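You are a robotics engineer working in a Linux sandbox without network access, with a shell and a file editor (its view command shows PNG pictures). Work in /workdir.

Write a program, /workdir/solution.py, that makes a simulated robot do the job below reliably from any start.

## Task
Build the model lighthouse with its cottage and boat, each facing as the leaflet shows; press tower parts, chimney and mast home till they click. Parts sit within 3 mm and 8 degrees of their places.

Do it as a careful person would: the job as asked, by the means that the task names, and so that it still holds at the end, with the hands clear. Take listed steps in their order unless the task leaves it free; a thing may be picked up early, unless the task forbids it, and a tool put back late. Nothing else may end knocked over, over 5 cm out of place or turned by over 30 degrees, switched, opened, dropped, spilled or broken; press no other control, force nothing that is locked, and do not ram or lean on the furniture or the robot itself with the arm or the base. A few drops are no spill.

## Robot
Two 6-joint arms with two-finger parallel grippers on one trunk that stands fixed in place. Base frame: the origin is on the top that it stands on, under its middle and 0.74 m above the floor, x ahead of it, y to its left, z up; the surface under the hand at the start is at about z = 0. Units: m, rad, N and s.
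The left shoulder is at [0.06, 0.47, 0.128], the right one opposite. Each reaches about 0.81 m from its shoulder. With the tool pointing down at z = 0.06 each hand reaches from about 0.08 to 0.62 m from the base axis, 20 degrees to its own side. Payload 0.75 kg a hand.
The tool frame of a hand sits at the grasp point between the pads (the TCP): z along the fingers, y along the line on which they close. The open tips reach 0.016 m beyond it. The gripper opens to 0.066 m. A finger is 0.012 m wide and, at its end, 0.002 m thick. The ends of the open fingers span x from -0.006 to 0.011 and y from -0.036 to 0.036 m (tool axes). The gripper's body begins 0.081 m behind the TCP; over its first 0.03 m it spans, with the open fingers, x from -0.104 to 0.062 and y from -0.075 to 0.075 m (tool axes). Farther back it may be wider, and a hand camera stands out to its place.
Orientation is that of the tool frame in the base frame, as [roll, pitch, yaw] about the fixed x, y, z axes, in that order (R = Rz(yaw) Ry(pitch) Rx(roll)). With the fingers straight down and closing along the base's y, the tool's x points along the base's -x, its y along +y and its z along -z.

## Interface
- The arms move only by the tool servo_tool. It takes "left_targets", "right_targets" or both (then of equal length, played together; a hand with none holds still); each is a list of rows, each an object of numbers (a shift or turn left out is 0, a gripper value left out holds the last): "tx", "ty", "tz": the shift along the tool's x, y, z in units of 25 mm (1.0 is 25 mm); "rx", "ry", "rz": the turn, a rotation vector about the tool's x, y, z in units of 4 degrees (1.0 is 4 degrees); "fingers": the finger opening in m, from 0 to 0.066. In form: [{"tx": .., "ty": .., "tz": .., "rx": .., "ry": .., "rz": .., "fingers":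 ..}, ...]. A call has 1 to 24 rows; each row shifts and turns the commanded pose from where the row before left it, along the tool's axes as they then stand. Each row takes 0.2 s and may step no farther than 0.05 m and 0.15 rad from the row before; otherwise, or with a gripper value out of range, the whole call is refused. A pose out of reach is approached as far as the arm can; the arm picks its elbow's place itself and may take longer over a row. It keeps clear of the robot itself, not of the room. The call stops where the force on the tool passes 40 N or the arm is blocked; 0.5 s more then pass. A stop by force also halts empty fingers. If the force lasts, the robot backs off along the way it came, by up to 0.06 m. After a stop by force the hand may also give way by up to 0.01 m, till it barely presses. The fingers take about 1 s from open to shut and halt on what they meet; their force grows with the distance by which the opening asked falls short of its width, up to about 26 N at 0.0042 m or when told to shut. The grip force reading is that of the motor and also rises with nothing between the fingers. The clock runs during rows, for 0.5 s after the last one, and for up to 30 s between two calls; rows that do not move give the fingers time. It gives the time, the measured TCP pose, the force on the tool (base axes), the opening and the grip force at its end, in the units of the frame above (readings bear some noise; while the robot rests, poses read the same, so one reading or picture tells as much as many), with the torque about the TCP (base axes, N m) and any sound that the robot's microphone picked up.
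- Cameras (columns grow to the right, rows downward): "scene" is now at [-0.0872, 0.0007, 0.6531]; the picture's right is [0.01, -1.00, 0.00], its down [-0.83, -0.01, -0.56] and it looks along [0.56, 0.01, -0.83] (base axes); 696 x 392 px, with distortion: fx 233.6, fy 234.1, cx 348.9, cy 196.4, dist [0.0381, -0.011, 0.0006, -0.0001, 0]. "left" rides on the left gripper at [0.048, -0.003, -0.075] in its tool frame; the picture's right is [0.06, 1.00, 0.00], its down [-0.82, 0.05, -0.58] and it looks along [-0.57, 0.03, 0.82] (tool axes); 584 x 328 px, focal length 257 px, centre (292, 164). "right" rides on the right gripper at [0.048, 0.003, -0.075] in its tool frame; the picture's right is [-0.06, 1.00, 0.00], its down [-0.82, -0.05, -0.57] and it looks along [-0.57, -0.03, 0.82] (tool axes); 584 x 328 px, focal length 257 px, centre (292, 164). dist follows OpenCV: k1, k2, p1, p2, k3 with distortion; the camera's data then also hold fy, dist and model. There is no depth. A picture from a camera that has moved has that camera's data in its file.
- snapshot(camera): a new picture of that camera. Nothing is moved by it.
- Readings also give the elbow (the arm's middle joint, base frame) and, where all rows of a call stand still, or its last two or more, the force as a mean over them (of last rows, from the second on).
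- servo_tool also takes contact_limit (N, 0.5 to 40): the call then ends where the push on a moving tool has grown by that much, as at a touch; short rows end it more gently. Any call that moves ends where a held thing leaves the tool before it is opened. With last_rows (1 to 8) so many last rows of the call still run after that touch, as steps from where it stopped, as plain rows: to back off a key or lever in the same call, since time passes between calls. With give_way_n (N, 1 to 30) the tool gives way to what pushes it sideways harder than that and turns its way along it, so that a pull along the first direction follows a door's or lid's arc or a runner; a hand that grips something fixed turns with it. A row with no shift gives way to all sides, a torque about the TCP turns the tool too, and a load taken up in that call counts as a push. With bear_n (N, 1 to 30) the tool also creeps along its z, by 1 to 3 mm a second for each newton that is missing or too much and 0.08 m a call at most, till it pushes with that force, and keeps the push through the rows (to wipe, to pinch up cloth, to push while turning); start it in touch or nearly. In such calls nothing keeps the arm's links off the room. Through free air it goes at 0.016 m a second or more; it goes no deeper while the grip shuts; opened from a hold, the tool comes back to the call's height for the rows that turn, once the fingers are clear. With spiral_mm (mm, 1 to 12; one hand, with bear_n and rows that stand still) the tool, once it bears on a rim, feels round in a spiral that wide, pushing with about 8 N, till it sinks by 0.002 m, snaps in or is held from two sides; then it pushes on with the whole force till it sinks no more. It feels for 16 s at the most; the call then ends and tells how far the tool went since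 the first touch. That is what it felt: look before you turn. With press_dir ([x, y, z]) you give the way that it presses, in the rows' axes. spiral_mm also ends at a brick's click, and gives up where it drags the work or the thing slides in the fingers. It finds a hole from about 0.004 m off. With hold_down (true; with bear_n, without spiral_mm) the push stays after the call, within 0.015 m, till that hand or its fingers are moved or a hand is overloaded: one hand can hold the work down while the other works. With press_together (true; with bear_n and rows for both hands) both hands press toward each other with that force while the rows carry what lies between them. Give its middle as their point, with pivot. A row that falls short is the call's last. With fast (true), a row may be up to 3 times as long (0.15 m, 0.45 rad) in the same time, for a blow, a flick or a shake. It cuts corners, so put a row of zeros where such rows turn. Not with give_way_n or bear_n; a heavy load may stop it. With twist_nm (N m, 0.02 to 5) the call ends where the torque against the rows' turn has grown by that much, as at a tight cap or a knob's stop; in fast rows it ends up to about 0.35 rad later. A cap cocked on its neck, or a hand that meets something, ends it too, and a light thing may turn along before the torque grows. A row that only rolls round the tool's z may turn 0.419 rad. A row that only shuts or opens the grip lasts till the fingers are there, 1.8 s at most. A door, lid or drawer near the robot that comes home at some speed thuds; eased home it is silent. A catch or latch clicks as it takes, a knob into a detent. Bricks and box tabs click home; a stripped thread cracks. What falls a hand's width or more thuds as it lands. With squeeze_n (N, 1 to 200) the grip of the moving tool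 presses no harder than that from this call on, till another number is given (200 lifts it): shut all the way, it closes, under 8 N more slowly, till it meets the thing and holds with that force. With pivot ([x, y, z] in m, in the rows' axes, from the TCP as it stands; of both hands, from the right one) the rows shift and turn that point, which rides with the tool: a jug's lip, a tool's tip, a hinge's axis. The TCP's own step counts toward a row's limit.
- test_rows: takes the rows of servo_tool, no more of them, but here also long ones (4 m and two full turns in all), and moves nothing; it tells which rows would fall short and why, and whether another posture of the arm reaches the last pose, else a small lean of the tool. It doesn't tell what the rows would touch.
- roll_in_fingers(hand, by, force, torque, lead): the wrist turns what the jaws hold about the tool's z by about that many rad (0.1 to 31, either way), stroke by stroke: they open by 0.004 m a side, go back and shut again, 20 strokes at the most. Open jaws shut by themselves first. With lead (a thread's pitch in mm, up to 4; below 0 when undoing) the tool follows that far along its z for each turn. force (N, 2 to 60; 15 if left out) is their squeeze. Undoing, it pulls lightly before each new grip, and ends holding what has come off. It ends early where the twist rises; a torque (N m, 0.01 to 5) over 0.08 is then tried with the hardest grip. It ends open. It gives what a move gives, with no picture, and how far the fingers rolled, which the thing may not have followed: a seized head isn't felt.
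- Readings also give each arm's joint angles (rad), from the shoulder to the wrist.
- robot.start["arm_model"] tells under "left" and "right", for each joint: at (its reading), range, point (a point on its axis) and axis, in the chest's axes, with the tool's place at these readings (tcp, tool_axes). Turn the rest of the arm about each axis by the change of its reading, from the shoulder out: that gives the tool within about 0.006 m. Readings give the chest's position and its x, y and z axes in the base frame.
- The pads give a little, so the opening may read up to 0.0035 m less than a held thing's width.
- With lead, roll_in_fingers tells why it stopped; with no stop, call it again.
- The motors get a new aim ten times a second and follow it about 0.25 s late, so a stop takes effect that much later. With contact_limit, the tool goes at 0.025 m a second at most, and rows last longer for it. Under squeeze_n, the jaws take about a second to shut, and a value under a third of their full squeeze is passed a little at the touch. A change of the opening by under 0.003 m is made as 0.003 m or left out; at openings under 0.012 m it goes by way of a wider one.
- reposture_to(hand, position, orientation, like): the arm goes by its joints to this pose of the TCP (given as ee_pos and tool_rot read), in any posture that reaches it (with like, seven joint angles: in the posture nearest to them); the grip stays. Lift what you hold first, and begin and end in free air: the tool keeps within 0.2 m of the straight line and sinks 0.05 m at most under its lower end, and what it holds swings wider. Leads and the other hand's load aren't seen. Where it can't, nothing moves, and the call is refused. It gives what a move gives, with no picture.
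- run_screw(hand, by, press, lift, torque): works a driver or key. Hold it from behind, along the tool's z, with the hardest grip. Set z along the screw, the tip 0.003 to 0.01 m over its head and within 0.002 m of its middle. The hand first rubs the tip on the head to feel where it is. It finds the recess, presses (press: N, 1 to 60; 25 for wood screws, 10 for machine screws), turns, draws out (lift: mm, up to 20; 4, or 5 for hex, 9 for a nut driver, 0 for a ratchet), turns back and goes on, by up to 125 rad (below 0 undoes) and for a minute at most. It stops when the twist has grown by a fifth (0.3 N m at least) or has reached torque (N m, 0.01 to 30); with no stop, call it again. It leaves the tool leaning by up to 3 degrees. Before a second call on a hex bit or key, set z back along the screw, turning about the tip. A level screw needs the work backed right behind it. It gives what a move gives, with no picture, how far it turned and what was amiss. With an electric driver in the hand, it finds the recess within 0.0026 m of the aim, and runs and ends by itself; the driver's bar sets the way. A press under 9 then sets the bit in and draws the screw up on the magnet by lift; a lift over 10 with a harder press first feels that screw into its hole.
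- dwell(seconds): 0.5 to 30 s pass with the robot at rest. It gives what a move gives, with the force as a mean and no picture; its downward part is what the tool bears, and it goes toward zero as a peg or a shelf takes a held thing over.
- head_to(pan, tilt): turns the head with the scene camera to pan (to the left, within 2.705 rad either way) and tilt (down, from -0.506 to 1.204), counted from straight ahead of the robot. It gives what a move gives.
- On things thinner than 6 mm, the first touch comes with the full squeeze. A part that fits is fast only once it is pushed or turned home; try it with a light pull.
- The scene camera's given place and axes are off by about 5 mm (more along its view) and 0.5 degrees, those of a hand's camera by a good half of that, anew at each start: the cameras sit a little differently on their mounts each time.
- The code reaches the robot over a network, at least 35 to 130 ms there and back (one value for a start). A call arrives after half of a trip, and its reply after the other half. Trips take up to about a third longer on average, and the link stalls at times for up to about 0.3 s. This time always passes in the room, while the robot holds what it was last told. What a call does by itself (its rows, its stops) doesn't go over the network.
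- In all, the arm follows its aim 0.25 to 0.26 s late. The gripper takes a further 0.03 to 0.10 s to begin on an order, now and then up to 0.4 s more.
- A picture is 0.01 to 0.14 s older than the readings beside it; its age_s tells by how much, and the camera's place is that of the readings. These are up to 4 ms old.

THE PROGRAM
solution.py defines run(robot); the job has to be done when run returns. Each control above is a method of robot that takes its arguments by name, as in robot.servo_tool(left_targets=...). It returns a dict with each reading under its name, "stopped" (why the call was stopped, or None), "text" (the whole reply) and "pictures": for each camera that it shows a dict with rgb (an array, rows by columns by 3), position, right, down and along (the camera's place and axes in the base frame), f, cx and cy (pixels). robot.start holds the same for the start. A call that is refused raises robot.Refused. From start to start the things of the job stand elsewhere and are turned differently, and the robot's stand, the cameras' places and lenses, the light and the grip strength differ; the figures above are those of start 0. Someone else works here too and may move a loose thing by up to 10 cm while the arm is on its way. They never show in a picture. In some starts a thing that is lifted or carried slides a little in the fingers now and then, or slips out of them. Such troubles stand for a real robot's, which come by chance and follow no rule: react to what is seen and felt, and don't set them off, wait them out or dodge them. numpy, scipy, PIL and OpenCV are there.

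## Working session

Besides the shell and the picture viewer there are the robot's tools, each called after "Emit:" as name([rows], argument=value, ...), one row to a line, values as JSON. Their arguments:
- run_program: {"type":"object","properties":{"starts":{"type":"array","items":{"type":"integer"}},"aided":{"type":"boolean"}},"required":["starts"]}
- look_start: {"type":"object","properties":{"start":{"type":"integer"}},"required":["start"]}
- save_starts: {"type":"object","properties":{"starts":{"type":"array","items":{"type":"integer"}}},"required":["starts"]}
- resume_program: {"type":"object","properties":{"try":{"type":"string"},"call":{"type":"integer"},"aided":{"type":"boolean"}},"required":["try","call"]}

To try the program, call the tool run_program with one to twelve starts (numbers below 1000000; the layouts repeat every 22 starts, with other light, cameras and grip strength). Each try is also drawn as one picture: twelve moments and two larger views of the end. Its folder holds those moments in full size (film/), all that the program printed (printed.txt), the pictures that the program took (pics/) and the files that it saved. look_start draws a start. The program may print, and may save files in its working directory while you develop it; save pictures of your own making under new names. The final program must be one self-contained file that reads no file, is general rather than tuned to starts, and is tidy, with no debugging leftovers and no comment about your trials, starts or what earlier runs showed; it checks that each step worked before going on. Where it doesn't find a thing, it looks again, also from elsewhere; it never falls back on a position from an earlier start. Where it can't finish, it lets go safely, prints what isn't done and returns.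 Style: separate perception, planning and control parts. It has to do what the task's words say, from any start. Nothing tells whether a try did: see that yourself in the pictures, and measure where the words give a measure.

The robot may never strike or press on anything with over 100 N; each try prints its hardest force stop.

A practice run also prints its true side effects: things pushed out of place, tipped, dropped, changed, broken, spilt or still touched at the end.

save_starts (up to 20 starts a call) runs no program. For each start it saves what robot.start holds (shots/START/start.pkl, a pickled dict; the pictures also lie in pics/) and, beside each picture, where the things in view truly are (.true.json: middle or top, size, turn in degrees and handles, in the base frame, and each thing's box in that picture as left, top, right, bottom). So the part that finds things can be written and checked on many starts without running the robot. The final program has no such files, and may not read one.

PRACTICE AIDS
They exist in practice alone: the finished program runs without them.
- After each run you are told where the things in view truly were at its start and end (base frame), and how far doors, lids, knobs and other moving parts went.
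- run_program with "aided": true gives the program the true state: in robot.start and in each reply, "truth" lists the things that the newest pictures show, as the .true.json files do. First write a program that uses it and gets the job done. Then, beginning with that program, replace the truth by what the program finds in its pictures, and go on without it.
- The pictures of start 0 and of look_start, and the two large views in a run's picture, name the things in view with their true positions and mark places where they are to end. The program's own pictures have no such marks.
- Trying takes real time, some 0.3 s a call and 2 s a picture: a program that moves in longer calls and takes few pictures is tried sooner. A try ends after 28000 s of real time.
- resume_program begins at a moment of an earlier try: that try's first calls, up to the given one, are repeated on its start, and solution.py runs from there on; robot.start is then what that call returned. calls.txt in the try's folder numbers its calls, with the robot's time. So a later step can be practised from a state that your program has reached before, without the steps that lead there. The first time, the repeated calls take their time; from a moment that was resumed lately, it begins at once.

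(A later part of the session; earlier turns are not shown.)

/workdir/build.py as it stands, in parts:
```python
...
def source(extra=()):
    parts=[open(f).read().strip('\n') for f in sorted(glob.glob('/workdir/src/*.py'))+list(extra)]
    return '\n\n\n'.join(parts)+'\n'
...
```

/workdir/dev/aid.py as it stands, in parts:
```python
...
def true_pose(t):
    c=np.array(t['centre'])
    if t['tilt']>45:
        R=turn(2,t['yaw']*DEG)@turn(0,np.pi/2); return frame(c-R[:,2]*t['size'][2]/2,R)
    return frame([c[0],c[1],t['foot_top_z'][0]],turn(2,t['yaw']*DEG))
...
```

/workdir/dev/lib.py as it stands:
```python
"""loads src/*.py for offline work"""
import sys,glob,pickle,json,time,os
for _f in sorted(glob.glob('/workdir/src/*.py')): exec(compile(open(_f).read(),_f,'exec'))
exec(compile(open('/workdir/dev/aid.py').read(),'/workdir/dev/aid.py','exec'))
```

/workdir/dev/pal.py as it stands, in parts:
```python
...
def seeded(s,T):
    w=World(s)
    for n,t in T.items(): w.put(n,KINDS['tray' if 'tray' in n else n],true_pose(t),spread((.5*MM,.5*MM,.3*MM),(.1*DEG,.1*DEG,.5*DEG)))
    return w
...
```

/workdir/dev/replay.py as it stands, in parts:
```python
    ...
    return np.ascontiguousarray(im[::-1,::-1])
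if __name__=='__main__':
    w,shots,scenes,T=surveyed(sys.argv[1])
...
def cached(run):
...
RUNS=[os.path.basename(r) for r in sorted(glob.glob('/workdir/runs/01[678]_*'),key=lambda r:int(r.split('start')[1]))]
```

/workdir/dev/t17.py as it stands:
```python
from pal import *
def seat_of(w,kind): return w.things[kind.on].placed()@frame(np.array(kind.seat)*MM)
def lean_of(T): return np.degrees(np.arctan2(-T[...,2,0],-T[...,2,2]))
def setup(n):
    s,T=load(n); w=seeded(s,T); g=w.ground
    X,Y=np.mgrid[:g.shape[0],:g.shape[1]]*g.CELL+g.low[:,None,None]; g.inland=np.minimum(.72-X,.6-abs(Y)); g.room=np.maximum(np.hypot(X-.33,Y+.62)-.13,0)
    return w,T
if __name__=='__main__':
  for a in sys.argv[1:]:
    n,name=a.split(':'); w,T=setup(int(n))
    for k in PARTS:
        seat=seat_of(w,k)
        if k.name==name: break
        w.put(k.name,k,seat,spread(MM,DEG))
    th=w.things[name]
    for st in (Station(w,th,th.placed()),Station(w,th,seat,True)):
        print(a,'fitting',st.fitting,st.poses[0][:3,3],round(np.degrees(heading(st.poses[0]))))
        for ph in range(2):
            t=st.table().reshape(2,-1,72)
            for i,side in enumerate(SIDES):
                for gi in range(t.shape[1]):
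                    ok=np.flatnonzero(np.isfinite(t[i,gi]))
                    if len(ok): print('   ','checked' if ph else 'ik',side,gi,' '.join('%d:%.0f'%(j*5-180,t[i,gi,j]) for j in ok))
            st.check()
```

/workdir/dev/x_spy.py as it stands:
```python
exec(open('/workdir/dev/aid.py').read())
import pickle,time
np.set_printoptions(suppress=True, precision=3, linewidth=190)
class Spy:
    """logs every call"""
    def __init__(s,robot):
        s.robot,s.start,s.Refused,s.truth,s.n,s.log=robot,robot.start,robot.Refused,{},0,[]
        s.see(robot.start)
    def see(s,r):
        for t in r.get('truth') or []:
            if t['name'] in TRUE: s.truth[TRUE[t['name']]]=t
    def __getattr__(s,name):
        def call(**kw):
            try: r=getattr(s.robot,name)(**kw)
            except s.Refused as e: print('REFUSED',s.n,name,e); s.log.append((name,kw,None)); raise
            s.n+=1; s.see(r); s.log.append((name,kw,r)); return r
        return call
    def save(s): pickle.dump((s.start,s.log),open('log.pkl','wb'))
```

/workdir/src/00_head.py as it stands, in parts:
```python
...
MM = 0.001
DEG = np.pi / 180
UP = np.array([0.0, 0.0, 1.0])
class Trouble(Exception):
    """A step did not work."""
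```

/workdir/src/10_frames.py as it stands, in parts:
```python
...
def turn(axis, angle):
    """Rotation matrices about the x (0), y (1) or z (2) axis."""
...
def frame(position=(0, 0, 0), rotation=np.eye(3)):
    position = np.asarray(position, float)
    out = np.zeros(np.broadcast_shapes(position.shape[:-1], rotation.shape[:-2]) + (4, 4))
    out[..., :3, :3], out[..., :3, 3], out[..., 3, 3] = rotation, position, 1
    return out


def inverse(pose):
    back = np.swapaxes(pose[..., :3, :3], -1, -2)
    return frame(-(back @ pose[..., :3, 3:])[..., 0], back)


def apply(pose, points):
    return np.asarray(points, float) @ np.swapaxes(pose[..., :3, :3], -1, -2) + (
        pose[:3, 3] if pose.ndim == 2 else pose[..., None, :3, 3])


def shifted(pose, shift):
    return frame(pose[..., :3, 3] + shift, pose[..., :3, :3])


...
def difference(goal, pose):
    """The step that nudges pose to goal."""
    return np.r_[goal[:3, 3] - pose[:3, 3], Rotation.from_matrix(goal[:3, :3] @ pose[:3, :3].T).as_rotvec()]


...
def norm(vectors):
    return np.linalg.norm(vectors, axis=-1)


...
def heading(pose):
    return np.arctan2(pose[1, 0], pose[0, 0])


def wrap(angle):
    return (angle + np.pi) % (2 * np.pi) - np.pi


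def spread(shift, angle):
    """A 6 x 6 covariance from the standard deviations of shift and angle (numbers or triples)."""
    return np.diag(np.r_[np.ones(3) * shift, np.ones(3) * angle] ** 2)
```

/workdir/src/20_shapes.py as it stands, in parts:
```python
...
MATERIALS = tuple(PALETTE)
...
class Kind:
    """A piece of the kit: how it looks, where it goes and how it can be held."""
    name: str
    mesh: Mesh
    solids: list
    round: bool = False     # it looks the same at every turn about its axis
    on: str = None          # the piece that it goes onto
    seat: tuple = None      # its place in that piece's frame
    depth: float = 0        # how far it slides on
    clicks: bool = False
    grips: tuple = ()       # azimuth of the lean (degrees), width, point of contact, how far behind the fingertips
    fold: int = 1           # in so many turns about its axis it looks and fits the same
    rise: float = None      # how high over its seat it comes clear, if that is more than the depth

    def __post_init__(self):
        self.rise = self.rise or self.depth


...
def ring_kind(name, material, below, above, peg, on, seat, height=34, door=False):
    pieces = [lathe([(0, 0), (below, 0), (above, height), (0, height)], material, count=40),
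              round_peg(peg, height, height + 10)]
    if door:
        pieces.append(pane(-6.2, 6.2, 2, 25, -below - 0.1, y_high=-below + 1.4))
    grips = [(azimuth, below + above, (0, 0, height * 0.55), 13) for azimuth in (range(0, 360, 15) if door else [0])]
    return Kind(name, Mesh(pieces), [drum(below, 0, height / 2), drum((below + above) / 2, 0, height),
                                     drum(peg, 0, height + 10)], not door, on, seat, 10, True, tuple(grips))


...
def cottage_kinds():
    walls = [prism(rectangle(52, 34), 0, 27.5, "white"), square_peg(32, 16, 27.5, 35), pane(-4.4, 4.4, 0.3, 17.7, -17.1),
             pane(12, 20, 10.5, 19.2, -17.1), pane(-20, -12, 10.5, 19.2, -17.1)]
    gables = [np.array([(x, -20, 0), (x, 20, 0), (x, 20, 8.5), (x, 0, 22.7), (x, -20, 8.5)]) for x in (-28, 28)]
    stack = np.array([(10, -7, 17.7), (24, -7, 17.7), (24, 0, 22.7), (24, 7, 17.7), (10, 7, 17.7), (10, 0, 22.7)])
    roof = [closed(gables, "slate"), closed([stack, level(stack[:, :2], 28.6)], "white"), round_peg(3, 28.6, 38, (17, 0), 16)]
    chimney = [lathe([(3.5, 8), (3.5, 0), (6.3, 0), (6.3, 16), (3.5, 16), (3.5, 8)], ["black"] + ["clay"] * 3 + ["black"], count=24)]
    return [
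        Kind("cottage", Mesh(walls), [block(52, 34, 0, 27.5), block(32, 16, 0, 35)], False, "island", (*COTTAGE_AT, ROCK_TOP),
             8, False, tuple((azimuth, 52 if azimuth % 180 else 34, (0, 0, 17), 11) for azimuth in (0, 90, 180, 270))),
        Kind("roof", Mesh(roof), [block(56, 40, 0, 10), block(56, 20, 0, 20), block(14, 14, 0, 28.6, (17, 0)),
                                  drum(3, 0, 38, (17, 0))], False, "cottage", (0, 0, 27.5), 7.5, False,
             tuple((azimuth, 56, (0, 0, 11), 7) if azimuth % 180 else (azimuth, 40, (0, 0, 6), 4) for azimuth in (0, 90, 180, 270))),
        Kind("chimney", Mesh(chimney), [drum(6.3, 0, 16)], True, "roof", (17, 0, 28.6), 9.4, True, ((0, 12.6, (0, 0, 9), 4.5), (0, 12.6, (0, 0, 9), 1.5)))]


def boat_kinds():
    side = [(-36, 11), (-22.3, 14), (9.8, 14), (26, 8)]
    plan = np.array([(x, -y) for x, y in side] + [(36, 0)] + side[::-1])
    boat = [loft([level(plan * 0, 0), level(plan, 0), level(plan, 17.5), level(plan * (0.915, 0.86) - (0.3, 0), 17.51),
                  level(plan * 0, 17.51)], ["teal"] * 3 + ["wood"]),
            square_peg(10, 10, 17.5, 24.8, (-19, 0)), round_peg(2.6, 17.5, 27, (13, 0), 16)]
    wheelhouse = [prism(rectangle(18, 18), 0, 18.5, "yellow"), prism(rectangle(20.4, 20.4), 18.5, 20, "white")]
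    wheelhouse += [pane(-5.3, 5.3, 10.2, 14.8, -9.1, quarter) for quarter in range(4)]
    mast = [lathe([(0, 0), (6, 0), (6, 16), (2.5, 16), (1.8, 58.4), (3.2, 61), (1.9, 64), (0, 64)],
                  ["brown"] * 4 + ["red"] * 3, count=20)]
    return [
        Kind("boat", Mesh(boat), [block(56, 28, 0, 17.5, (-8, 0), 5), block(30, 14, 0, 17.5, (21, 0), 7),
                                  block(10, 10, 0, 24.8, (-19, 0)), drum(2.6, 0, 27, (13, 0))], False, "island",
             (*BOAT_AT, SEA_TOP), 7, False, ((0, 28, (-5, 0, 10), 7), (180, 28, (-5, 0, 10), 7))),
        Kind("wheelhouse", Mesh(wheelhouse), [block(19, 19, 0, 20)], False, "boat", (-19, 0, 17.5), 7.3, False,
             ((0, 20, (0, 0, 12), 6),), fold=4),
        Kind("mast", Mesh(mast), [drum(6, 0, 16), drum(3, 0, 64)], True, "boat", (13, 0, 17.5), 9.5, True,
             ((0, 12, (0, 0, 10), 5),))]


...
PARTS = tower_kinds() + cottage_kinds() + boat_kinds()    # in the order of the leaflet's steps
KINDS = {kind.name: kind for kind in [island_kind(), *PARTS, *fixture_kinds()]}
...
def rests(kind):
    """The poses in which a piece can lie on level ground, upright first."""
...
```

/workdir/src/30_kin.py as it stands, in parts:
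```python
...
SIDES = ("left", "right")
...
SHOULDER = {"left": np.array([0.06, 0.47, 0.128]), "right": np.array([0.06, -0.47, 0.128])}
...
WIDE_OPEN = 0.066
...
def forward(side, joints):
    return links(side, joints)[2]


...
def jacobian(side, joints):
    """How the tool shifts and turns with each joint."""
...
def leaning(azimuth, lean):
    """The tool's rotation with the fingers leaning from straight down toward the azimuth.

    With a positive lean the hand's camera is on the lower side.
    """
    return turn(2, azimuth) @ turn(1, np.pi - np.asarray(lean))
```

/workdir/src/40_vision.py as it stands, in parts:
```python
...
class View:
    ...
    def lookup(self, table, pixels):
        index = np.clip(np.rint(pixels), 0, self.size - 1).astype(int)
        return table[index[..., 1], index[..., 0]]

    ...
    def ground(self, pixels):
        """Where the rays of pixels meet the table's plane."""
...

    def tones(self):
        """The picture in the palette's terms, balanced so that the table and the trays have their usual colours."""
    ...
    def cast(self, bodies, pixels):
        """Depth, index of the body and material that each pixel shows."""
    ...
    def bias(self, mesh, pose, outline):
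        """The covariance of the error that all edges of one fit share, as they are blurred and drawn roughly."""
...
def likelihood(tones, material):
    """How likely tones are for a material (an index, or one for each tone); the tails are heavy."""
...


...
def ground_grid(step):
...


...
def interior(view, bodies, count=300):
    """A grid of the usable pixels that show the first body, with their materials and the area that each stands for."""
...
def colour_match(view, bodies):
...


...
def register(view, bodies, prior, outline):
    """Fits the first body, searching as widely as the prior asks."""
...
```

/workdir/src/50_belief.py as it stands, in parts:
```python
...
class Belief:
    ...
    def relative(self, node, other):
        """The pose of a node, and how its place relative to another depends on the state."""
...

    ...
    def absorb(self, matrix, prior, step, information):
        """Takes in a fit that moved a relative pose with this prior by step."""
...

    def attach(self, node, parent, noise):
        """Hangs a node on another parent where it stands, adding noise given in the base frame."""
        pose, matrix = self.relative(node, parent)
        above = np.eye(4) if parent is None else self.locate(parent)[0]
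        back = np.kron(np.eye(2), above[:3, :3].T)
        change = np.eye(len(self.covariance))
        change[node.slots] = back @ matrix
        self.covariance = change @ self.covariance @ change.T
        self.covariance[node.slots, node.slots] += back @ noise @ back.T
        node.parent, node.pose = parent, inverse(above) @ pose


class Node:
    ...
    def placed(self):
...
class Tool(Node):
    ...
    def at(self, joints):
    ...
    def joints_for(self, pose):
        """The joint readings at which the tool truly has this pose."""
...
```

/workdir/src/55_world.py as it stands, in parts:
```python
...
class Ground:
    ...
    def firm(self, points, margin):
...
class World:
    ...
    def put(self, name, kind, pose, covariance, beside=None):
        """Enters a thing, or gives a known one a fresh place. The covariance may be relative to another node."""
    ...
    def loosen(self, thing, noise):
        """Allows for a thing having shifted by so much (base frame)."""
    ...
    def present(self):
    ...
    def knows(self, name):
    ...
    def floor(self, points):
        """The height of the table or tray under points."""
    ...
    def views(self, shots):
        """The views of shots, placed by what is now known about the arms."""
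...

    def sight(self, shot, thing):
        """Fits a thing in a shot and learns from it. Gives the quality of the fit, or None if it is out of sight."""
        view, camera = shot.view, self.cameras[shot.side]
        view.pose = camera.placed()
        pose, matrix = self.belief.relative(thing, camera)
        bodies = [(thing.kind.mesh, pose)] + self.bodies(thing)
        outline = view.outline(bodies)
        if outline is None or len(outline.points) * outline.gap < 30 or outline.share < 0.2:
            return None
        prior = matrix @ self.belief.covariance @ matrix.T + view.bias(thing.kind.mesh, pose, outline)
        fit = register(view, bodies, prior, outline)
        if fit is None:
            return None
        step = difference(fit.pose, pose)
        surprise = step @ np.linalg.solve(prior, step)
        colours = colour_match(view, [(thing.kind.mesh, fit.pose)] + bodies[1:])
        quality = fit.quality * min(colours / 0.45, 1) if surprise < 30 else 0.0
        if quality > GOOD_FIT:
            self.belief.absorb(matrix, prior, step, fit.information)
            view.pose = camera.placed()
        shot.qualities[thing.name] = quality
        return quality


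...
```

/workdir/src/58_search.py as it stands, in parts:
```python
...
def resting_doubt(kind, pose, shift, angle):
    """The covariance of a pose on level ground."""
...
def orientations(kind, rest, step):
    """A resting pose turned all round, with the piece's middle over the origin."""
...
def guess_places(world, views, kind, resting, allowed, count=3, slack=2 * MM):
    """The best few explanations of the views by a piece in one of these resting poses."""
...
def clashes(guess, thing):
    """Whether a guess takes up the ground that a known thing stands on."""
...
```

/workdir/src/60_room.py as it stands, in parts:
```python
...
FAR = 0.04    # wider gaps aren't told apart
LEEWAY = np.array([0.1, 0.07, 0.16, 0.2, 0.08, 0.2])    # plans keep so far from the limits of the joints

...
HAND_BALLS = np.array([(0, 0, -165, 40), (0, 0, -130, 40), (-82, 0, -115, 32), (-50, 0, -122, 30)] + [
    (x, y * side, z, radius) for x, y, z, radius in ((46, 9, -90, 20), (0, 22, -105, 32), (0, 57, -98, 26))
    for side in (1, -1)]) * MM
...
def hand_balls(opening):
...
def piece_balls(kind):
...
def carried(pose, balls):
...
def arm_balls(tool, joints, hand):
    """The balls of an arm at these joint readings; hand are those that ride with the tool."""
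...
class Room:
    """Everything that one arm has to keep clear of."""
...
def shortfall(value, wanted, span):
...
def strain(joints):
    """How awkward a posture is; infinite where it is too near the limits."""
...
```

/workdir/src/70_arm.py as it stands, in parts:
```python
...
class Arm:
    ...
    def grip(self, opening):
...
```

```bash
cd /workdir && python3 - <<'E'
import re
def sub(path,old,new):
    s=open(path).read(); assert s.count(old)==1,(path,old,s.count(old)); open(path,'w').write(s.replace(old,new))
sub('src/50_belief.py','''    def attach(self, node''','''    def measure(self, node, other, pose, information):
        """Takes in that a node has this pose, judged from the other node, in the ways that the information covers."""
        now, matrix = self.relative(node, other)
        prior = matrix @ self.covariance @ matrix.T + spread(0.02 * MM, 0.01 * DEG)
        step = np.linalg.solve(np.linalg.inv(prior) + information, information @ difference(pose, now))
        self.absorb(matrix, prior, step, information)

    def attach(self, node''')
s=open('src/55_world.py').read()
a=s.index('    def sight(self, shot, thing):')
s=s[:a]+'''    def match(self, view, camera, thing, slack=0):
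        """Fits a thing in a view. Gives None if it is out of sight."""
        pose, matrix = self.belief.relative(thing, camera)
        bodies = [(thing.kind.mesh, pose)] + self.bodies(thing)
        outline = view.outline(bodies)
        if outline is None or len(outline.points) * outline.gap < 30 or outline.share < 0.2:
            return None
        prior = matrix @ self.belief.covariance @ matrix.T + view.bias(thing.kind.mesh, pose, outline) + slack
        fit = register(view, bodies, prior, outline)
        if fit is None:
            return None
        colours = colour_match(view, [(thing.kind.mesh, fit.pose)] + bodies[1:])
        found = Match(matrix, prior, difference(fit.pose, pose), fit.information, fit.quality * min(colours / 0.45, 1))
        if surprise(found.step, prior) > 30:
            found.quality = 0.0
        return found

    def sight(self, shot, thing, slack=None):
        """Fits a thing in a shot and learns from it; slack is how far it may have been shifted since it was last seen.

        Gives the quality of the fit, or None if the thing is out of sight.
        """
        view, camera = shot.view, self.cameras[shot.side]
        view.pose = camera.placed()
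        found = self.match(view, camera, thing)
        if found is None:
            return None
        freer = None if slack is None else self.match(view, camera, thing, slack)
        if freer and freer.quality > max(found.quality - 0.03, GOOD_FIT) and surprise(freer.step, found.prior) > 14:
            self.loosen(thing, slack)
            found = self.match(view, camera, thing) or found
        if found.quality > GOOD_FIT:
            self.belief.absorb(found.matrix, found.prior, found.step, found.information)
            view.pose = camera.placed()
        shot.qualities[thing.name] = found.quality
        return found.quality


@dataclass
class Match:
    matrix: np.ndarray          # how the thing's pose, judged from the camera, depends on the state
    prior: np.ndarray
    step: np.ndarray            # from the expected pose to the one that fits
    information: np.ndarray
    quality: float


def surprise(step, covariance):
    return step @ np.linalg.solve(covariance, step)


MOUNT_DOUBT = spread(1.6 * MM, 0.25 * DEG)
GOOD_FIT = 0.4
'''
open('src/55_world.py','w').write(s)
open('src/58_search.py','a').write('''

def usual_rests(kind):
    """How a piece is most likely to be found: upright, and one that tips easily also on its side."""
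    return rests(kind) if kind.name == "chimney" else rests(kind)[:1]


def identify(world, views, kinds, resting, allowed):
    """Enters the missing pieces that the views show, the clearest first."""
    for least in (0.55, 0.4):
        missing = [kind for kind in kinds if not world.knows(kind.name)]
        guesses = [guess for kind in missing for guess in guess_places(world, views, kind, resting(kind), allowed, slack=3 * MM)]
        for guess in sorted(guesses, key=lambda guess: -guess.score):
            if guess.score > least and not world.knows(guess.kind.name) and not any(clashes(guess, thing) for thing in world.present()):
                world.put(guess.kind.name, guess.kind, guess.pose, resting_doubt(guess.kind, guess.pose, 2 * MM, 5 * DEG),
                          world.things["island"])


def facings(world, views, thing):
    """The poses in which a piece shows much the same outline, and how well the colours in the views suit each."""
    kind, pose, others = thing.kind, thing.placed(), world.bodies(thing)
    poses = pose @ frame(rotation=turn(2, np.arange(kind.facings) * 2 * np.pi / kind.facings))
    scores = np.zeros(len(poses))
    for view in views:
        pixels = np.vstack([interior(view, [(kind.mesh, pose)] + others, 400)[0] for pose in poses[[0, len(poses) // 2]]])
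        if len(pixels) > 20:
            odds = np.log(np.array([likelihood(view.lookup(view.tones(), pixels), material) for material in range(len(MATERIALS))]) + 3)
            odds[0] = odds[:3].max(0)
            paints = np.array([view.cast([(kind.mesh, pose)], pixels)[2] for pose in poses])
            scores += odds[paints, np.arange(len(pixels))].sum(1) / max(len(pixels), 400) * min(0.2 / norm(pose[:3, 3] - view.pose[:3, 3]), 1) ** 2
    return poses, scores - scores.max()
''')
sub('src/20_shapes.py','''    rise: float = None ''','''    facings: int = 1        # in so many turns about its axis only its details tell which way it faces
    rise: float = None ''')
sub('src/20_shapes.py','not door, on, seat, 10, True, tuple(grips))','not door, on, seat, 10, True, tuple(grips),\n                facings=72 if door else 1)')
sub('src/20_shapes.py','for azimuth in (0, 90, 180, 270))),\n        Kind("roof"','for azimuth in (0, 90, 180, 270)), facings=2),\n        Kind("roof"')
sub('src/20_shapes.py','(0, 0, 6), 4) for azimuth in (0, 90, 180, 270))),','(0, 0, 6), 4) for azimuth in (0, 90, 180, 270)),\n             facings=2),')
sub('src/20_shapes.py','(180, 28, (-5, 0, 10), 7))),','(180, 28, (-5, 0, 10), 7)), facings=2),')
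E
cat > dev/t23.py <<'E'
from replay import *
for run in [r for r in RUNS if r.split('start')[1] in sys.argv[1:]]:
    w,shots,scenes,T=cached(run); views=w.views(shots); off=w.things['island'].placed()@inverse(true_pose(T['island']))
    t0=time.time(); identify(w,views,PARTS,usual_rests,lambda p:w.ground.firm(p,0)); out=[]
    for k in PARTS:
        if not w.knows(k.name): out.append(k.name+' MISSING'); continue
        th=w.things[k.name]; P=off@true_pose(T[k.name]); d=norm(apply(th.placed(),k.mesh.middle)-apply(P,k.mesh.middle))
        if d>.004: out.append('%s off %.0f'%(k.name,d/MM))
        if k.facings>1:
            Ps,sc=facings(w,views,th); b=sc.argmax(); far=np.abs(wrap((np.arange(len(sc))-b)*2*np.pi/len(sc)))>.45
            out.append('%s %d (%.2f)'%(k.name,np.degrees(wrap(heading(Ps[b])-heading(P))),-sc[far].max()))
        if k.name=='chimney': out.append('chim %d'%np.degrees(np.arccos(th.placed()[:3,2]@P[:3,2])))
    print(run[4:],'%.0fs'%(time.time()-t0),' | '.join(out),flush=True)
E
cd dev; python3 -c "
from lib import *
for k in PARTS: print(k.name,[np.round(r[2,:3],2).tolist() for r in rests(k)])"; export OMP_NUM_THREADS=1 OPENBLAS_NUM_THREADS=1; (python3 t23.py 0 1 2 3 4 5 > /tmp/a.txt 2>&1 &  python3 t23.py 6 7 8 9 10 11 >/tmp/b.txt 2>&1; wait; cat /tmp/a.txt /tmp/b.txt)
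```

```text
foot [[0.0, 0.0, 1.0], [0.3, 0.49, -0.82], [0.45, 0.89, -0.06], [-0.58, -0.05, -0.82], [0.58, -0.05, -0.82], [-0.45, 0.89, -0.06], [-0.3, 0.49, -0.82], [0.22, -0.53, -0.82], [-0.99, 0.08, -0.06], [0.92, 0.38, -0.06], [-0.08, -0.99, -0.06], [-0.65, -0.76, -0.06], [0.97, -0.23, -0.06], [0.65, -0.76, -0.06], [0.0, 0.0, -1.0]]
wide red ring [[0.0, 0.0, 1.0], [-0.61, 0.0, -0.79], [-1.0, 0.0, -0.06], [-0.0, 0.0, -1.0]]
wide white ring [[0.0, 0.0, 1.0], [-0.63, 0.0, -0.78], [-1.0, 0.0, -0.07], [-0.0, 0.0, -1.0]]
narrow red ring [[0.0, 0.0, 1.0], [-0.68, 0.0, -0.73], [-1.0, 0.0, -0.06], [-0.0, 0.0, -1.0]]
narrow white ring [[0.0, 0.0, 1.0], [-0.68, 0.0, -0.73], [-1.0, 0.0, -0.06], [-0.0, 0.0, -1.0]]
gallery [[0.0, 0.0, 1.0], [-1.0, 0.0, 0.0], [-0.0, 0.0, -1.0]]
beacon [[0.0, 0.0, 1.0], [-1.0, 0.0, 0.0], [-0.0, 0.0, -1.0]]
glass [[0.0, 0.0, 1.0], [-1.0, 0.0, 0.0], [-0.0, 0.0, -1.0]]
dome [[0.0, 0.0, 1.0], [-0.82, 0.0, -0.57], [-1.0, 0.0, 0.07], [-0.65, 0.0, 0.76], [-0.0, 0.0, -1.0]]
cottage [[0.0, 0.0, 1.0], [-1.0, 0.0, 0.0], [-0.0, -1.0, 0.0], [1.0, 0.0, 0.0], [-0.0, 0.59, -0.81], [0.0, 0.0, -1.0], [-0.0, -0.59, -0.81], [-0.0, 1.0, 0.0]]
roof [[0.0, 0.0, 1.0], [-0.91, -0.24, -0.34], [-0.0, 0.85, -0.52], [0.29, -0.55, -0.78], [1.0, 0.0, 0.0]]
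chimney [[0.0, 0.0, 1.0], [-1.0, 0.0, 0.0], [-0.0, 0.0, -1.0]]
boat [[0.0, 0.0, 1.0], [-0.0, -0.61, -0.79], [0.06, -0.0, -1.0], [-0.0, 0.61, -0.79], [1.0, -0.0, 0.0], [-0.0, 1.0, 0.0], [-0.0, -1.0, 0.0]]
wheelhouse [[0.0, 0.0, 1.0], [-0.0, 1.0, 0.06], [1.0, 0.0, 0.06], [-1.0, 0.0, 0.06], [-0.0, -1.0, 0.06], [-0.0, 0.0, -1.0]]
mast [[0.0, 0.0, 1.0], [-1.0, 0.0, -0.06], [-0.0, 0.0, -1.0]]
start0 20s foot 0 (0.01) | beacon off 5 | cottage 0 (0.22) | roof off 5 | roof 0 (0.67) | chim 176 | boat off 6 | boat 0 (0.34)
start1 16s foot -1 (0.01) | cottage 0 (0.19) | roof 0 (0.92) | chim 159 | boat 0 (0.59)
start2 16s foot off 4 | foot 3 (0.02) | wide red ring off 4 | narrow white ring off 4 | gallery off 4 | beacon off 5 | cottage 0 (0.19) | roof 0 (0.53) | chim 147 | boat 0 (0.56)
start3 16s foot off 5 | foot -2 (0.02) | wide white ring off 5 | narrow red ring off 5 | beacon off 6 | glass off 5 | cottage -179 (0.01) | roof 0 (0.78) | chim 174 | boat off 5 | boat -1 (0.43) | wheelhouse off 7 | mast off 416
start4 19s foot -4 (0.01) | wide red ring off 6 | wide white ring off 5 | narrow red ring off 5 | narrow white ring off 6 | gallery off 199 | beacon off 7 | glass off 7 | dome off 4 | cottage 0 (0.15) | roof off 4 | roof 0 (0.39) | chim 38 | boat -1 (0.51)
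start5 18s foot -3 (0.01) | cottage 0 (0.15) | roof 0 (0.97) | chim 178 | boat 0 (0.53)
start6 18s foot 3 (0.02) | cottage 0 (0.00) | roof 0 (0.80) | chim 41 | boat 0 (0.64) | mast off 595
start7 16s foot 3 (0.01) | beacon off 5 | cottage 2 (0.17) | roof 0 (0.85) | chim 176 | boat 0 (0.58)
start8 15s foot off 5 | foot -2 (0.02) | wide red ring off 5 | wide white ring off 5 | narrow white ring off 6 | gallery off 6 | cottage -178 (0.01) | roof off 8 | roof 8 (0.50) | chim 126 | boat 0 (0.59)
start9 16s foot -4 (0.01) | wide red ring off 5 | narrow white ring off 5 | beacon off 4 | cottage 0 (0.06) | roof off 6 | roof 0 (0.56) | chim 101 | boat off 5 | boat 0 (0.41) | mast off 5
start10 17s foot -1 (0.01) | cottage 0 (0.02) | roof 0 (0.70) | chim 108 | boat off 6 | boat 0 (0.29)
start11 15s foot -3 (0.02) | wide white ring off 4 | narrow white ring off 5 | cottage 0 (0.03) | roof off 5 | roof 0 (0.75) | chim 4 | boat off 4 | boat 0 (0.32) | wheelhouse off 4 | mast off 5
```

```bash
cd /workdir && cat > src/64_holds.py <<'E'
# ======================================================================================
# Planning: grasps and regrasps
# ======================================================================================

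STIFFNESS = np.array([50, 370, 330, 12, 44, 12])    # of the joints, in N m / rad
PAD = np.array([2.5, 0, 16]) * MM                   # the middle of the fingers' ends in the tool frame
TIP_CORNERS = PAD + np.array([(-6, 0, 0), (6, 0, 0)]) * MM
STEEPEST = 62 * DEG
REGRASP = 4                                         # the cost of one more move


@dataclass(eq=False)
class Hold:
    """A way to grip a piece."""
    tool: np.ndarray        # in the piece's frame
    contact: np.ndarray     # likewise, midway between the pads
    width: float
    exact: bool             # the pads meet it squarely, so that it stays as it is


def level_from_above(upward):
    """Whether a tool points down enough and closes level; upward is the vertical in the tool's frame."""
    return (upward[..., 2] < -np.cos(STEEPEST)) & (np.abs(upward[..., 1]) < 0.14)


def hold_at(contact, rotation, bite, resting):
    """The tool's pose with a contact so far behind the fingertips, raised to keep them off the ground in all resting poses."""
    tool = frame(contact - rotation @ (PAD - UP * bite), rotation)
    for rest in resting:
        if level_from_above(rest[2, :3] @ rotation):
            tool = shifted(tool, rest[2, :3] * max(2.2 * MM - apply(rest @ tool, TIP_CORNERS)[:, 2].min(), 0))
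    return tool


@lru_cache
def exact_holds(kind):
    resting = [pose for rest in rests(kind) for pose in (spun(kind, rest) if abs(rest[2, 2]) < 0.97 else [rest])]
    return [Hold(hold_at(np.array(contact) * MM, rotation, bite * MM, resting), np.array(contact) * MM, width * MM, True)
            for azimuth, width, contact, bite in kind.grips for rotation in leaning(azimuth * DEG, np.arange(-180, 180, 5) * DEG)]


def pinches(kind, pose):
    """Rough holds from all round, good enough to shift a piece on the ground."""
    rest, contact = shifted(pose, -UP * apply(pose, kind.mesh.hull)[:, 2].min()), np.array(kind.grips[0][2]) * MM
    holds = []
    for lean in (0, 20, 35, 42, 47, 51):
        for rotation in pose[:3, :3].T @ leaning(np.arange(0, 360, 10) * DEG, lean * DEG):
            width = 2 * np.abs((kind.mesh.hull - contact) @ rotation[:, 1]).max()
            if width < WIDE_OPEN - 0.006:
                holds.append(Hold(hold_at(contact, rotation, 3 * MM, [rest]), contact, width, False))
    return holds


def opening_for(width):
    return min(width + 0.016, WIDE_OPEN)


def approach(kind, tool, fitting):
    """The shifts from a tool's pose at a piece to the station just over it, and to the one clear of it."""
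    back = -tool[..., :3, 2]
    over = UP * ((kind.rise + 14) if fitting else 20) * MM
    return over, over + (0.04 * back if fitting else 0.025 * back + 0.03 * UP)


def yielding(side, joints, force):
    """How far the joints give under a force that the fingertips exert."""
    matrix = jacobian(side, joints)
    torque = np.cross(forward(side, joints)[..., :3, :3] @ (PAD / 2), force)
    return ((matrix[..., :3, :] * force[:, None]).sum(-2) + (matrix[..., 3:, :] * torque[..., None]).sum(-2)) / STIFFNESS


def spun(kind, pose):
    """The poses of a piece that differ from this one only by its symmetry, as far as they suit a level grip."""
    if not kind.round:
        return pose @ frame(rotation=turn(2, np.arange(kind.fold) * 2 * np.pi / kind.fold))
    if abs(pose[2, 2]) > 0.97:
        return pose @ frame(rotation=turn(2, np.arange(0, 360, 10) * DEG))
    return pose @ frame(rotation=turn(2, np.arctan2(pose[2, 1], pose[2, 0]) + np.array([0, np.pi])))


@dataclass
class Move:
    """One arm takes a piece from where it is and puts it elsewhere."""
    side: str
    hold: Hold
    source: np.ndarray      # the poses of the piece; a round one is turned about its axis to suit the hold
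    target: np.ndarray
    final: bool             # the target is its seat


class Station:
    """A place where a piece can stand, with the cost of holding it there by each arm and hold."""

    def __init__(self, world, thing, holds, pose, fitting=False):
        self.world, self.thing, self.holds, self.fitting, self.checked = world, thing, holds, fitting, False
        self.poses = spun(thing.kind, pose)
        held, exact = np.array([hold.tool for hold in holds]), np.array([hold.exact for hold in holds])
        as_it_lies = (self.poses[:, 2, :3] @ thing.placed()[2, :3] > 0.99) & (not fitting)
        self.hold, self.spin = np.nonzero(level_from_above(self.poses[:, 2, :3] @ held[:, :3, :3]) & (exact[:, None] | as_it_lies))
        self.tools = self.poses[self.spin] @ held[self.hold]
        self.shifts = [0 * UP, *approach(thing.kind, self.tools, fitting)]
        self.joints = {side: np.array([world.tools[side].joints_for(shifted(self.tools, shift)) for shift in self.shifts])
                       for side in SIDES}
        self.costs = {side: self.posture_costs(side) + 2 * ~exact[self.hold] for side in SIDES}

    def posture_costs(self, side):
        joints = self.joints[side]
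        lean = np.arctan2(-self.tools[:, 2, 0], -self.tools[:, 2, 2])
        cost = strain(joints).max(0) + np.where(np.ptp(joints, axis=0).max(1) < 0.9, 0, np.inf)
        cost += ((lean - 22 * DEG) / ((30 if self.fitting else 50) * DEG)) ** 2
        if self.fitting and self.thing.kind.clicks:
            cost += (norm(yielding(side, joints[0], -20 * UP)) / 0.1) ** 2
        return np.where(np.isfinite(cost), cost, np.inf)

    def check(self):
        """Adds the cost of coming close to other things."""
        room, widths = Room(self.world, without=[self.thing]), np.array([hold.width for hold in self.holds])[self.hold].round(3)
        for side in SIDES:
            for width in np.unique(widths[np.isfinite(self.costs[side])]):
                some = np.flatnonzero(np.isfinite(self.costs[side]) & (widths == width))
                joints = self.joints[side][:, some]
                hand = np.vstack([hand_balls(opening_for(width)), hand_balls(width)[len(HAND_BALLS):]])
                balls = arm_balls(self.world.tools[side], np.r_[joints, [joints[1:].mean(0)]], hand)
                gaps = room.gaps(balls).min(0)
                wanted = 3 * MM + 0.35 * balls[0, ..., 3]
                load = room.gaps(carried(shifted(self.poses[self.spin[some]], self.shifts[2][some]), piece_balls(self.thing.kind))).min(1)
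                self.costs[side][some] += np.where((gaps.min(1) > 0) & (load > 0), shortfall(gaps, wanted, wanted).sum(1)
                                                   + shortfall(load, 0.015, 0.015), np.inf)
        self.checked = True

    def table(self):
        """The least cost for each arm and hold."""
        table = np.full((2, len(self.holds)), np.inf)
        for row, side in zip(table, SIDES):
            np.minimum.at(row, self.hold, self.costs[side])
        return table.ravel()

    def pose_for(self, side, hold):
        return self.poses[self.spin[np.where(self.hold == hold, self.costs[side], np.inf).argmin()]]


def free_spots(world, thing, count=14):
    """Level places on the table and the trays, spread over the arms' reach, where a piece can be put with room around it."""
    places, radius = ground_grid(0.01), thing.kind.mesh.radius
    reaches = np.array([norm((places - SHOULDER[side])[:, :2]) for side in SIDES])
    keep = world.ground.firm(places, radius + 0.04) & (reaches.min(0) > 0.33) & (reaches.min(0) < 0.7)
    places, shared = places[keep], reaches.max(0)[keep] < 0.72
    places[:, 2] = world.floor(places)
    room = Room(world, without=[thing])
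    ring = np.c_[turn(2, np.arange(12) * 30 * DEG)[:, 0] * (radius + 0.008), np.full(12, MM)]
    even = room.gaps(carried(frame(places + 0.008 * UP), np.r_[ring, ring * (0.5, 0.5, 1, 1)])).min(1) > 0.006
    even &= np.ptp(world.floor((places[:, None] + ring[:, :3]).reshape(-1, 3)).reshape(len(places), -1), axis=1) == 0
    places, shared = places[even], shared[even]
    space = room.gaps(carried(frame(places + 0.03 * UP), ring * (1.5, 1.5, 1, 0))).mean(1)
    spots, apart = [], np.full(len(places), 0.15)
    while len(spots) < count and len(places) and apart.max() > 0.02:
        spots.append(places[(apart * (1 + shared) * space ** 2).argmax()])
        apart = np.minimum(apart, norm(places - spots[-1]))
    return spots


def cheapest_chain(stations, penalties):
    """The cost, the holds (arm and hold) and the stations of the cheapest way from the first station to the second."""
    tables = np.array([station.table() for station in stations]) + penalties
    while True:
        to_go = np.where(np.arange(len(stations)) == 1, 0, np.inf)
        for _ in range(4):
            onward = (tables + to_go[:, None]).min(0)
            to_go = np.minimum(to_go, REGRASP + (tables + onward).min(1))
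        if np.isinf(to_go[0]):
            return np.inf, []
        chain, index, onward = [], 0, (tables + to_go[:, None]).min(0)
        while index != 1:
            hold = (tables[index] + onward).argmin()
            index = (tables[:, hold] + to_go).argmin()
            chain.append((hold, index))
        unchecked = [index for index in [0] + [index for _, index in chain] if not stations[index].checked]
        if not unchecked:
            return to_go[0], chain
        for index in unchecked:
            stations[index].check()
            tables[index] = stations[index].table() + penalties


def plan_move(world, thing, seat, failed=()):
    """The next move that brings a piece toward its seat: straight there, or to another place if no one hold does well.

    Holds like those of the failed moves are shunned.
    """
    kind = thing.kind
    for holds in (exact_holds(kind), exact_holds(kind) + pinches(kind, thing.placed())):
        axes = np.array([hold.tool[:3, 2] for hold in holds])
        penalties = np.ravel([sum((1.5 * (axes @ move.hold.tool[:3, 2] > 0.99) for move in failed if move.side == side), 0.0 * axes[:, 0])
                              for side in SIDES])
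        stations = [Station(world, thing, holds, thing.placed()), Station(world, thing, holds, seat, fitting=True)]
        if holds is not exact_holds(kind):
            resting = rests(kind)[:1] if thing.placed()[2, 2] > 0.9 else [rests(kind)[0], nearest_rest(kind, thing.placed())]
            stations += [Station(world, thing, holds, shifted(pose, spot)) for spot in free_spots(world, thing)
                         for rest in resting for pose in orientations(kind, rest, 30)]
        cost, chain = cheapest_chain(stations, penalties)
        if cost < 2 * REGRASP + 3:
            break
    if not chain:
        raise Trouble(f"no arm can bring the {thing.name} to its place")
    (side, hold), index = divmod(chain[0][0], len(holds)), chain[0][1]
    side = SIDES[side]
    return Move(side, holds[hold], stations[0].pose_for(side, hold), stations[index].pose_for(side, hold), index == 1)


def nearest_rest(kind, pose):
    """The resting pose that has the same side down as this pose."""
    return max(rests(kind), key=lambda rest: (spun(kind, rest)[:, 2, :3] @ pose[2, :3]).max() if not kind.round else -abs(rest[2, 2] - pose[2, 2]))
E
python3 - <<'E'
def sub(path,old,new):
    s=open(path).read(); assert s.count(old)==1,(path,old,s.count(old)); open(path,'w').write(s.replace(old,new))
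sub('src/20_shapes.py','((0, 12.6, (0, 0, 9), 4.5), (0, 12.6, (0, 0, 9), 1.5))','((0, 12.6, (0, 0, 9), 4.5),)')
sub('src/20_shapes.py','((0, 28, (-5, 0, 10), 7), (180, 28, (-5, 0, 10), 7)), facings=2),','((0, 28, (-5, 0, 10), 7), (180, 28, (-5, 0, 10), 7)), facings=2),')
sub('src/60_room.py','0.07, 0.16,','0.07, 0.1,')
E
cat > dev/t16.py <<'E'
from t17 import *
def chain(w,k,seat):
    th=w.things[k.name]; out=''
    for i in range(5):
        m=plan_move(w,th,seat); out+=m.side[0].upper() if m.hold.exact else m.side[0]
        if i==0: q=w.tools[m.side].joints_for(m.source@m.hold.tool); out='(%d e%.2f)'%(lean_of(m.source@m.hold.tool),q[2])*bool(q[2]<.7)+out
        if m.final: return out,m
        w.put(k.name,k,m.target,spread(MM,DEG))
    raise Trouble
for n in map(int,sys.argv[1:]):
    w,T=setup(n); out=[]
    for k in PARTS:
        seat=seat_of(w,k)
        if k.name in T and (os.environ.get('ALL') or PARTS.index(k)>8):
            t=time.time()
            try:
                c,m=chain(w,k,seat); q=w.tools[m.side].joints_for(m.target@m.hold.tool)
                out.append('%s %s%d'%(k.name[:4]+k.name[-8:-5]*(' ' in k.name),c,round(lean_of(m.target@m.hold.tool)))+' e%.2f'%q[2]*bool(q[2]<.7)+' r%.1f'%q[3]*bool(abs(q[3])>1)+' %.0fs'%(time.time()-t)*(time.time()-t>3))
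            except Trouble as e: out.append(k.name+' FAIL')
        w.put(k.name,k,seat,spread(MM,DEG))
    print(n,' | '.join(out),flush=True)
E
cat > dev/par.sh <<'E'
#!/bin/bash
# par.sh script args... : splits args over two processes
export OMP_NUM_THREADS=1 OPENBLAS_NUM_THREADS=1
cd /workdir/dev; s=$1; shift; n=$(( ($#+1)/2 ))
python3 $s "${@:1:$n}" >/tmp/a.txt 2>&1 & python3 $s "${@:$((n+1))}" >/tmp/b.txt 2>&1; wait; cat /tmp/a.txt /tmp/b.txt
E
chmod +x dev/par.sh; dev/par.sh t16.py $(seq 0 21)
```

```text
0 cott L30 | roof L30 | chim L-40 | boat L45 | whee L50 | mast L25
1 cott L25 | roof L25 | chim LR45 | boat L25 | whee L30 | mast L25
2 cott L35 | roof L40 | chim L45 | boat L60 e0.68 r1.1 | whee L-40 e0.57 | mast L30
3 cott L20 | roof L30 | chim L45 | boat LL50 | whee L50 e0.66 | mast L30
4 cott LR30 | roof LR25 | chimney FAIL | boat LR20 | whee L45 | mast L30 e0.69
5 cott L30 | roof L30 | chim L55 r1.2 | boat LL45 | whee L45 | mast L25
6 cott L20 | roof L20 | chim RL45 | boat L35 | whee L35 | mast L20
7 cott L25 | roof L30 | chim L50 r-1.0 | boat L25 | whee L30 | mast L20
8 cott LR20 | roof L45 | chim LL45 | boat L-10 | whee L20 | mast L30
9 cott L35 | roof L-30 | chimney FAIL | boat FAIL | wheelhouse FAIL | mast LR30 e0.59 6s
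10 cott LL30 | roof LL30 | chimney FAIL | boat LL45 | whee L50 | mast L30
11 cott L25 | roof L35 | chim LL45 | boat L45 e0.65 | whee L50 e0.65 | mast L30
12 cott L30 | roof L30 | chim LR45 | boat LL45 | whee L45 | mast L25
13 cott LR45 | roof LR45 | chimney FAIL | boat FAIL | whee LR25 | mast LR25
14 cott L35 | roof L30 | chim LR45 | boat LL40 | whee L45 | mast L25
15 cott LR35 | roof L55 e0.61 | chimney FAIL | boat FAIL | wheelhouse FAIL | mast L45
16 cottage FAIL | roof L30 | chim LL45 | boat LL40 | whee L40 | mast L30
17 cott LR25 | roof L55 e0.64 | chimney FAIL | boat LR25 | whee L45 | mast L30
18 cott L25 | roof L40 | chim L45 | boat L0 | whee L20 | mast L20
19 cott L30 | roof L30 | chimney FAIL | boat FAIL | whee L-35 e0.67 | mast L30
20 cott L35 | roof L35 | chim LL45 | boat FAIL | wheelhouse FAIL | mast FAIL
21 cott LL25 | roof L25 | chimney FAIL | boat L30 | whee L35 | mast L25
```

```bash
cd /workdir && python3 - <<'E'
def sub(path,old,new):
    s=open(path).read(); assert s.count(old)==1,(path,old,s.count(old)); open(path,'w').write(s.replace(old,new))
sub('src/20_shapes.py','''    facings: int = 1 ''','''    spare_grips: tuple = () # less sure ones, for places that the others don't reach
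    facings: int = 1 ''')
sub('src/20_shapes.py','(180, 28, (-5, 0, 10), 7)), facings=2),','(180, 28, (-5, 0, 10), 7)), facings=2,\n             spare_grips=tuple((azimuth, 5.2, (13, 0, 23), 2) for azimuth in range(0, 360, 15))),')
sub('src/20_shapes.py','((0, 20, (0, 0, 12), 6),), fold=4),','((0, 20, (0, 0, 12), 6),), fold=4, spare_grips=((45, 27, (0, 0, 15), 7),)),')
sub('src/64_holds.py','''    exact: bool             # the pads meet it squarely, so that it stays as it is
''','''    exact: bool             # the piece stays as it is when the fingers close
    cost: float
''')
sub('src/64_holds.py','''width * MM, True)
            for azimuth, width, contact, bite in kind.grips for rotation''','''width * MM, True, cost)
            for cost, grips in ((0, kind.grips), (2.5, kind.spare_grips)) for azimuth, width, contact, bite in grips
            for rotation''')
sub('src/64_holds.py','contact, width, False))','contact, width, False, 1.5))')
sub('src/64_holds.py','+ 2 * ~exact[self.hold]','+ np.array([hold.cost for hold in holds])[self.hold]')
E
cat > dev/t17.py <<'E'
from pal import *
def seat_of(w,kind): return w.things[kind.on].placed()@frame(np.array(kind.seat)*MM)
def lean_of(T): return np.degrees(np.arctan2(-T[...,2,0],-T[...,2,2]))
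def setup(n):
    s,T=load(n); w=seeded(s,T); g=w.ground
    X,Y=np.mgrid[:g.shape[0],:g.shape[1]]*g.CELL+g.low[:,None,None]; g.inland=np.minimum(.73-X,.6-abs(Y)); g.room=np.maximum(np.hypot(X-.33,Y+.62)-.13,0)
    f=f'/workdir/dev/fix{n}.pkl'
    if os.path.exists(f):
        for nm,P in pickle.load(open(f,'rb')).items(): w.put(nm,KINDS['tray' if 'tray' in nm else nm],P,spread(MM,DEG))
    return w,T
if __name__=='__main__':
  for a in sys.argv[1:]:
    n,name=a.split(':'); w,T=setup(int(n))
    for k in PARTS:
        seat=seat_of(w,k)
        if k.name==name: break
        w.put(k.name,k,seat,spread(MM,DEG))
    th=w.things[name]; H=exact_holds(k)+pinches(k,th.placed()); out=a
    for st in (Station(w,th,H,th.placed()),Station(w,th,H,seat,True)):
        out+='\n   '+('seat' if st.fitting else 'from')+str(st.poses[0][:3,3])
        for ph in range(2):
            for side in SIDES:
                c=st.costs[side]; ok=np.isfinite(c)
                if ok.any(): i=c.argmin(); out+=' %s %s n%d best %.0f lean %d az %d;'%('chk' if ph else 'ik',side[0],ok.sum(),c[i],lean_of(st.tools[i]),np.degrees(heading(st.tools[i]))+180)
            if not ph: st.check()
    print(out)
E
cat > dev/t24.py <<'E'
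# trays + leaflet per layout, from survey logs
from replay import *
for run in RUNS:
    n=int(run.split('start')[1])%22; w,shots,scenes,T=cached(run); off=true_pose(T['island'])@inverse(w.things['island'].placed())
    D={nm:off@t.placed() for nm,t in w.things.items() if nm!='island'}
    D={nm:frame(P[:3,3]*(1,1,0),turn(2,heading(P))) for nm,P in D.items()}
    pickle.dump(D,open(f'/workdir/dev/fix{n}.pkl','wb'))
E
cd dev; python3 t24.py; ./par.sh t17.py 4:chimney 9:chimney 10:chimney 13:chimney 15:chimney 17:chimney 19:chimney 21:chimney 16:cottage 20:mast 9:boat 9:wheelhouse 15:boat 15:wheelhouse 20:boat 20:wheelhouse
```

```text
4:chimney
   from[0.711 0.06  0.007]
   seat[ 0.478 -0.091  0.086] ik l n67 best 1 lean 45 az 307; ik r n329 best 0 lean 15 az 46; chk l n5 best 5 lean 50 az 337; chk r n273 best 0 lean 15 az 46;
9:chimney
   from[0.608 0.114 0.007]
   seat[0.549 0.025 0.086] ik l n123 best 1 lean 35 az 314; ik r n73 best 1 lean 40 az 44; chk l n61 best 1 lean 35 az 304; chk r n9 best 7 lean 54 az 83;
10:chimney
   from[0.663 0.051 0.007]
   seat[0.483 0.016 0.086] ik l n190 best 0 lean 25 az 312; ik r n148 best 0 lean 29 az 51; chk l n190 best 0 lean 25 az 312; chk r n35 best 2 lean 40 az 32;
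13:chimney
   from[0.666 0.164 0.011]
   seat[0.554 0.02  0.086] ik l n115 best 1 lean 35 az 322; ik r n73 best 1 lean 40 az 41; chk l n30 best 4 lean 45 az 282; chk r n34 best 2 lean 45 az 61;
15:chimney
   from[0.567 0.085 0.007] ik r n1 best 1 lean 50 az 48;
   seat[ 0.536 -0.017  0.086] ik l n92 best 1 lean 40 az 310; ik r n127 best 1 lean 35 az 40; chk l n92 best 1 lean 40 az 310; chk r n56 best 2 lean 35 az 20;
17:chimney
   from[0.669 0.045 0.007]
   seat[ 0.472 -0.091  0.086] ik l n72 best 1 lean 40 az 307; ik r n355 best 0 lean 15 az 46; chk l n13 best 5 lean 50 az 337; chk r n288 best 0 lean 15 az 46;
19:chimney
   from[0.701 0.093 0.007]
   seat[0.493 0.029 0.086] ik l n196 best 0 lean 25 az 312; ik r n122 best 1 lean 35 az 51; chk l n196 best 0 lean 25 az 312; chk r n44 best 3 lean 40 az 22;
21:chimney
   from[0.679 0.029 0.007]
   seat[0.457 0.044 0.086] ik l n276 best 0 lean 20 az 314; ik r n143 best 1 lean 29 az 53; chk l n274 best 0 lean 20 az 314; chk r n60 best 2 lean 35 az 24;
16:cottage
   from[0.699 0.042 0.   ]
   seat[ 0.458 -0.034  0.03 ] ik l n29 best 0 lean 29 az 276; ik r n44 best 0 lean 20 az 5; chk l n28 best 0 lean 29 az 276; chk r n21 best 0 lean 20 az 5;
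20:mast
   from[0.64  0.26  0.004] ik l n2468 best 0 lean 20 az 340; chk l n2432 best 0 lean 20 az 340;
   seat[ 0.608 -0.028  0.034] ik l n28 best 2 lean 50 az 322; ik r n73 best 1 lean 40 az 41;
9:boat
   from[0.531 0.311 0.004] ik l n474 best 0 lean 20 az 360; chk l n446 best 0 lean 0 az 360;
   seat[ 0.587 -0.045  0.016] ik l n16 best 4 lean 50 az 314; ik r n73 best 0 lean 35 az 14; chk r n30 best 3 lean 40 az 44;
9:wheelhouse
   from[0.632 0.236 0.004] ik l n291 best 0 lean 25 az 6; chk l n244 best 0 lean 25 az 6;
   seat[ 0.568 -0.049  0.034] ik l n14 best 2 lean 59 az 284; ik r n32 best 0 lean 35 az 14; chk r n15 best 3 lean 35 az 59;
15:boat
   from[0.574 0.209 0.004] ik l n341 best 0 lean 20 az 3; chk l n317 best 0 lean 20 az 3;
   seat[0.613 0.002 0.016] ik l n37 best 3 lean 45 az 330; ik r n23 best 4 lean 50 az 30; chk l n22 best 3 lean 45 az 315;
15:wheelhouse
   from[0.492 0.232 0.004] ik l n715 best 0 lean 20 az 338; chk l n705 best 0 lean 20 az 338;
   seat[ 0.613 -0.017  0.034] ik l n2 best 4 lean 50 az 315; ik r n7 best 3 lean 59 az 360;
20:boat
   from[0.632 0.427 0.004] ik l n351 best 0 lean 20 az 41; chk l n325 best 0 lean 20 az 41;
   seat[ 0.596 -0.031  0.016] ik l n18 best 4 lean 50 az 327; ik r n60 best 1 lean 45 az 12; chk r n25 best 3 lean 40 az 41;
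20:wheelhouse
   from[0.587 0.302 0.004] ik l n580 best 0 lean 20 az 347; chk l n573 best 0 lean 20 az 347;
   seat[ 0.577 -0.035  0.034] ik l n11 best 2 lean 59 az 282; ik r n28 best 0 lean 40 az 12; chk r n14 best 3 lean 35 az 56;
```

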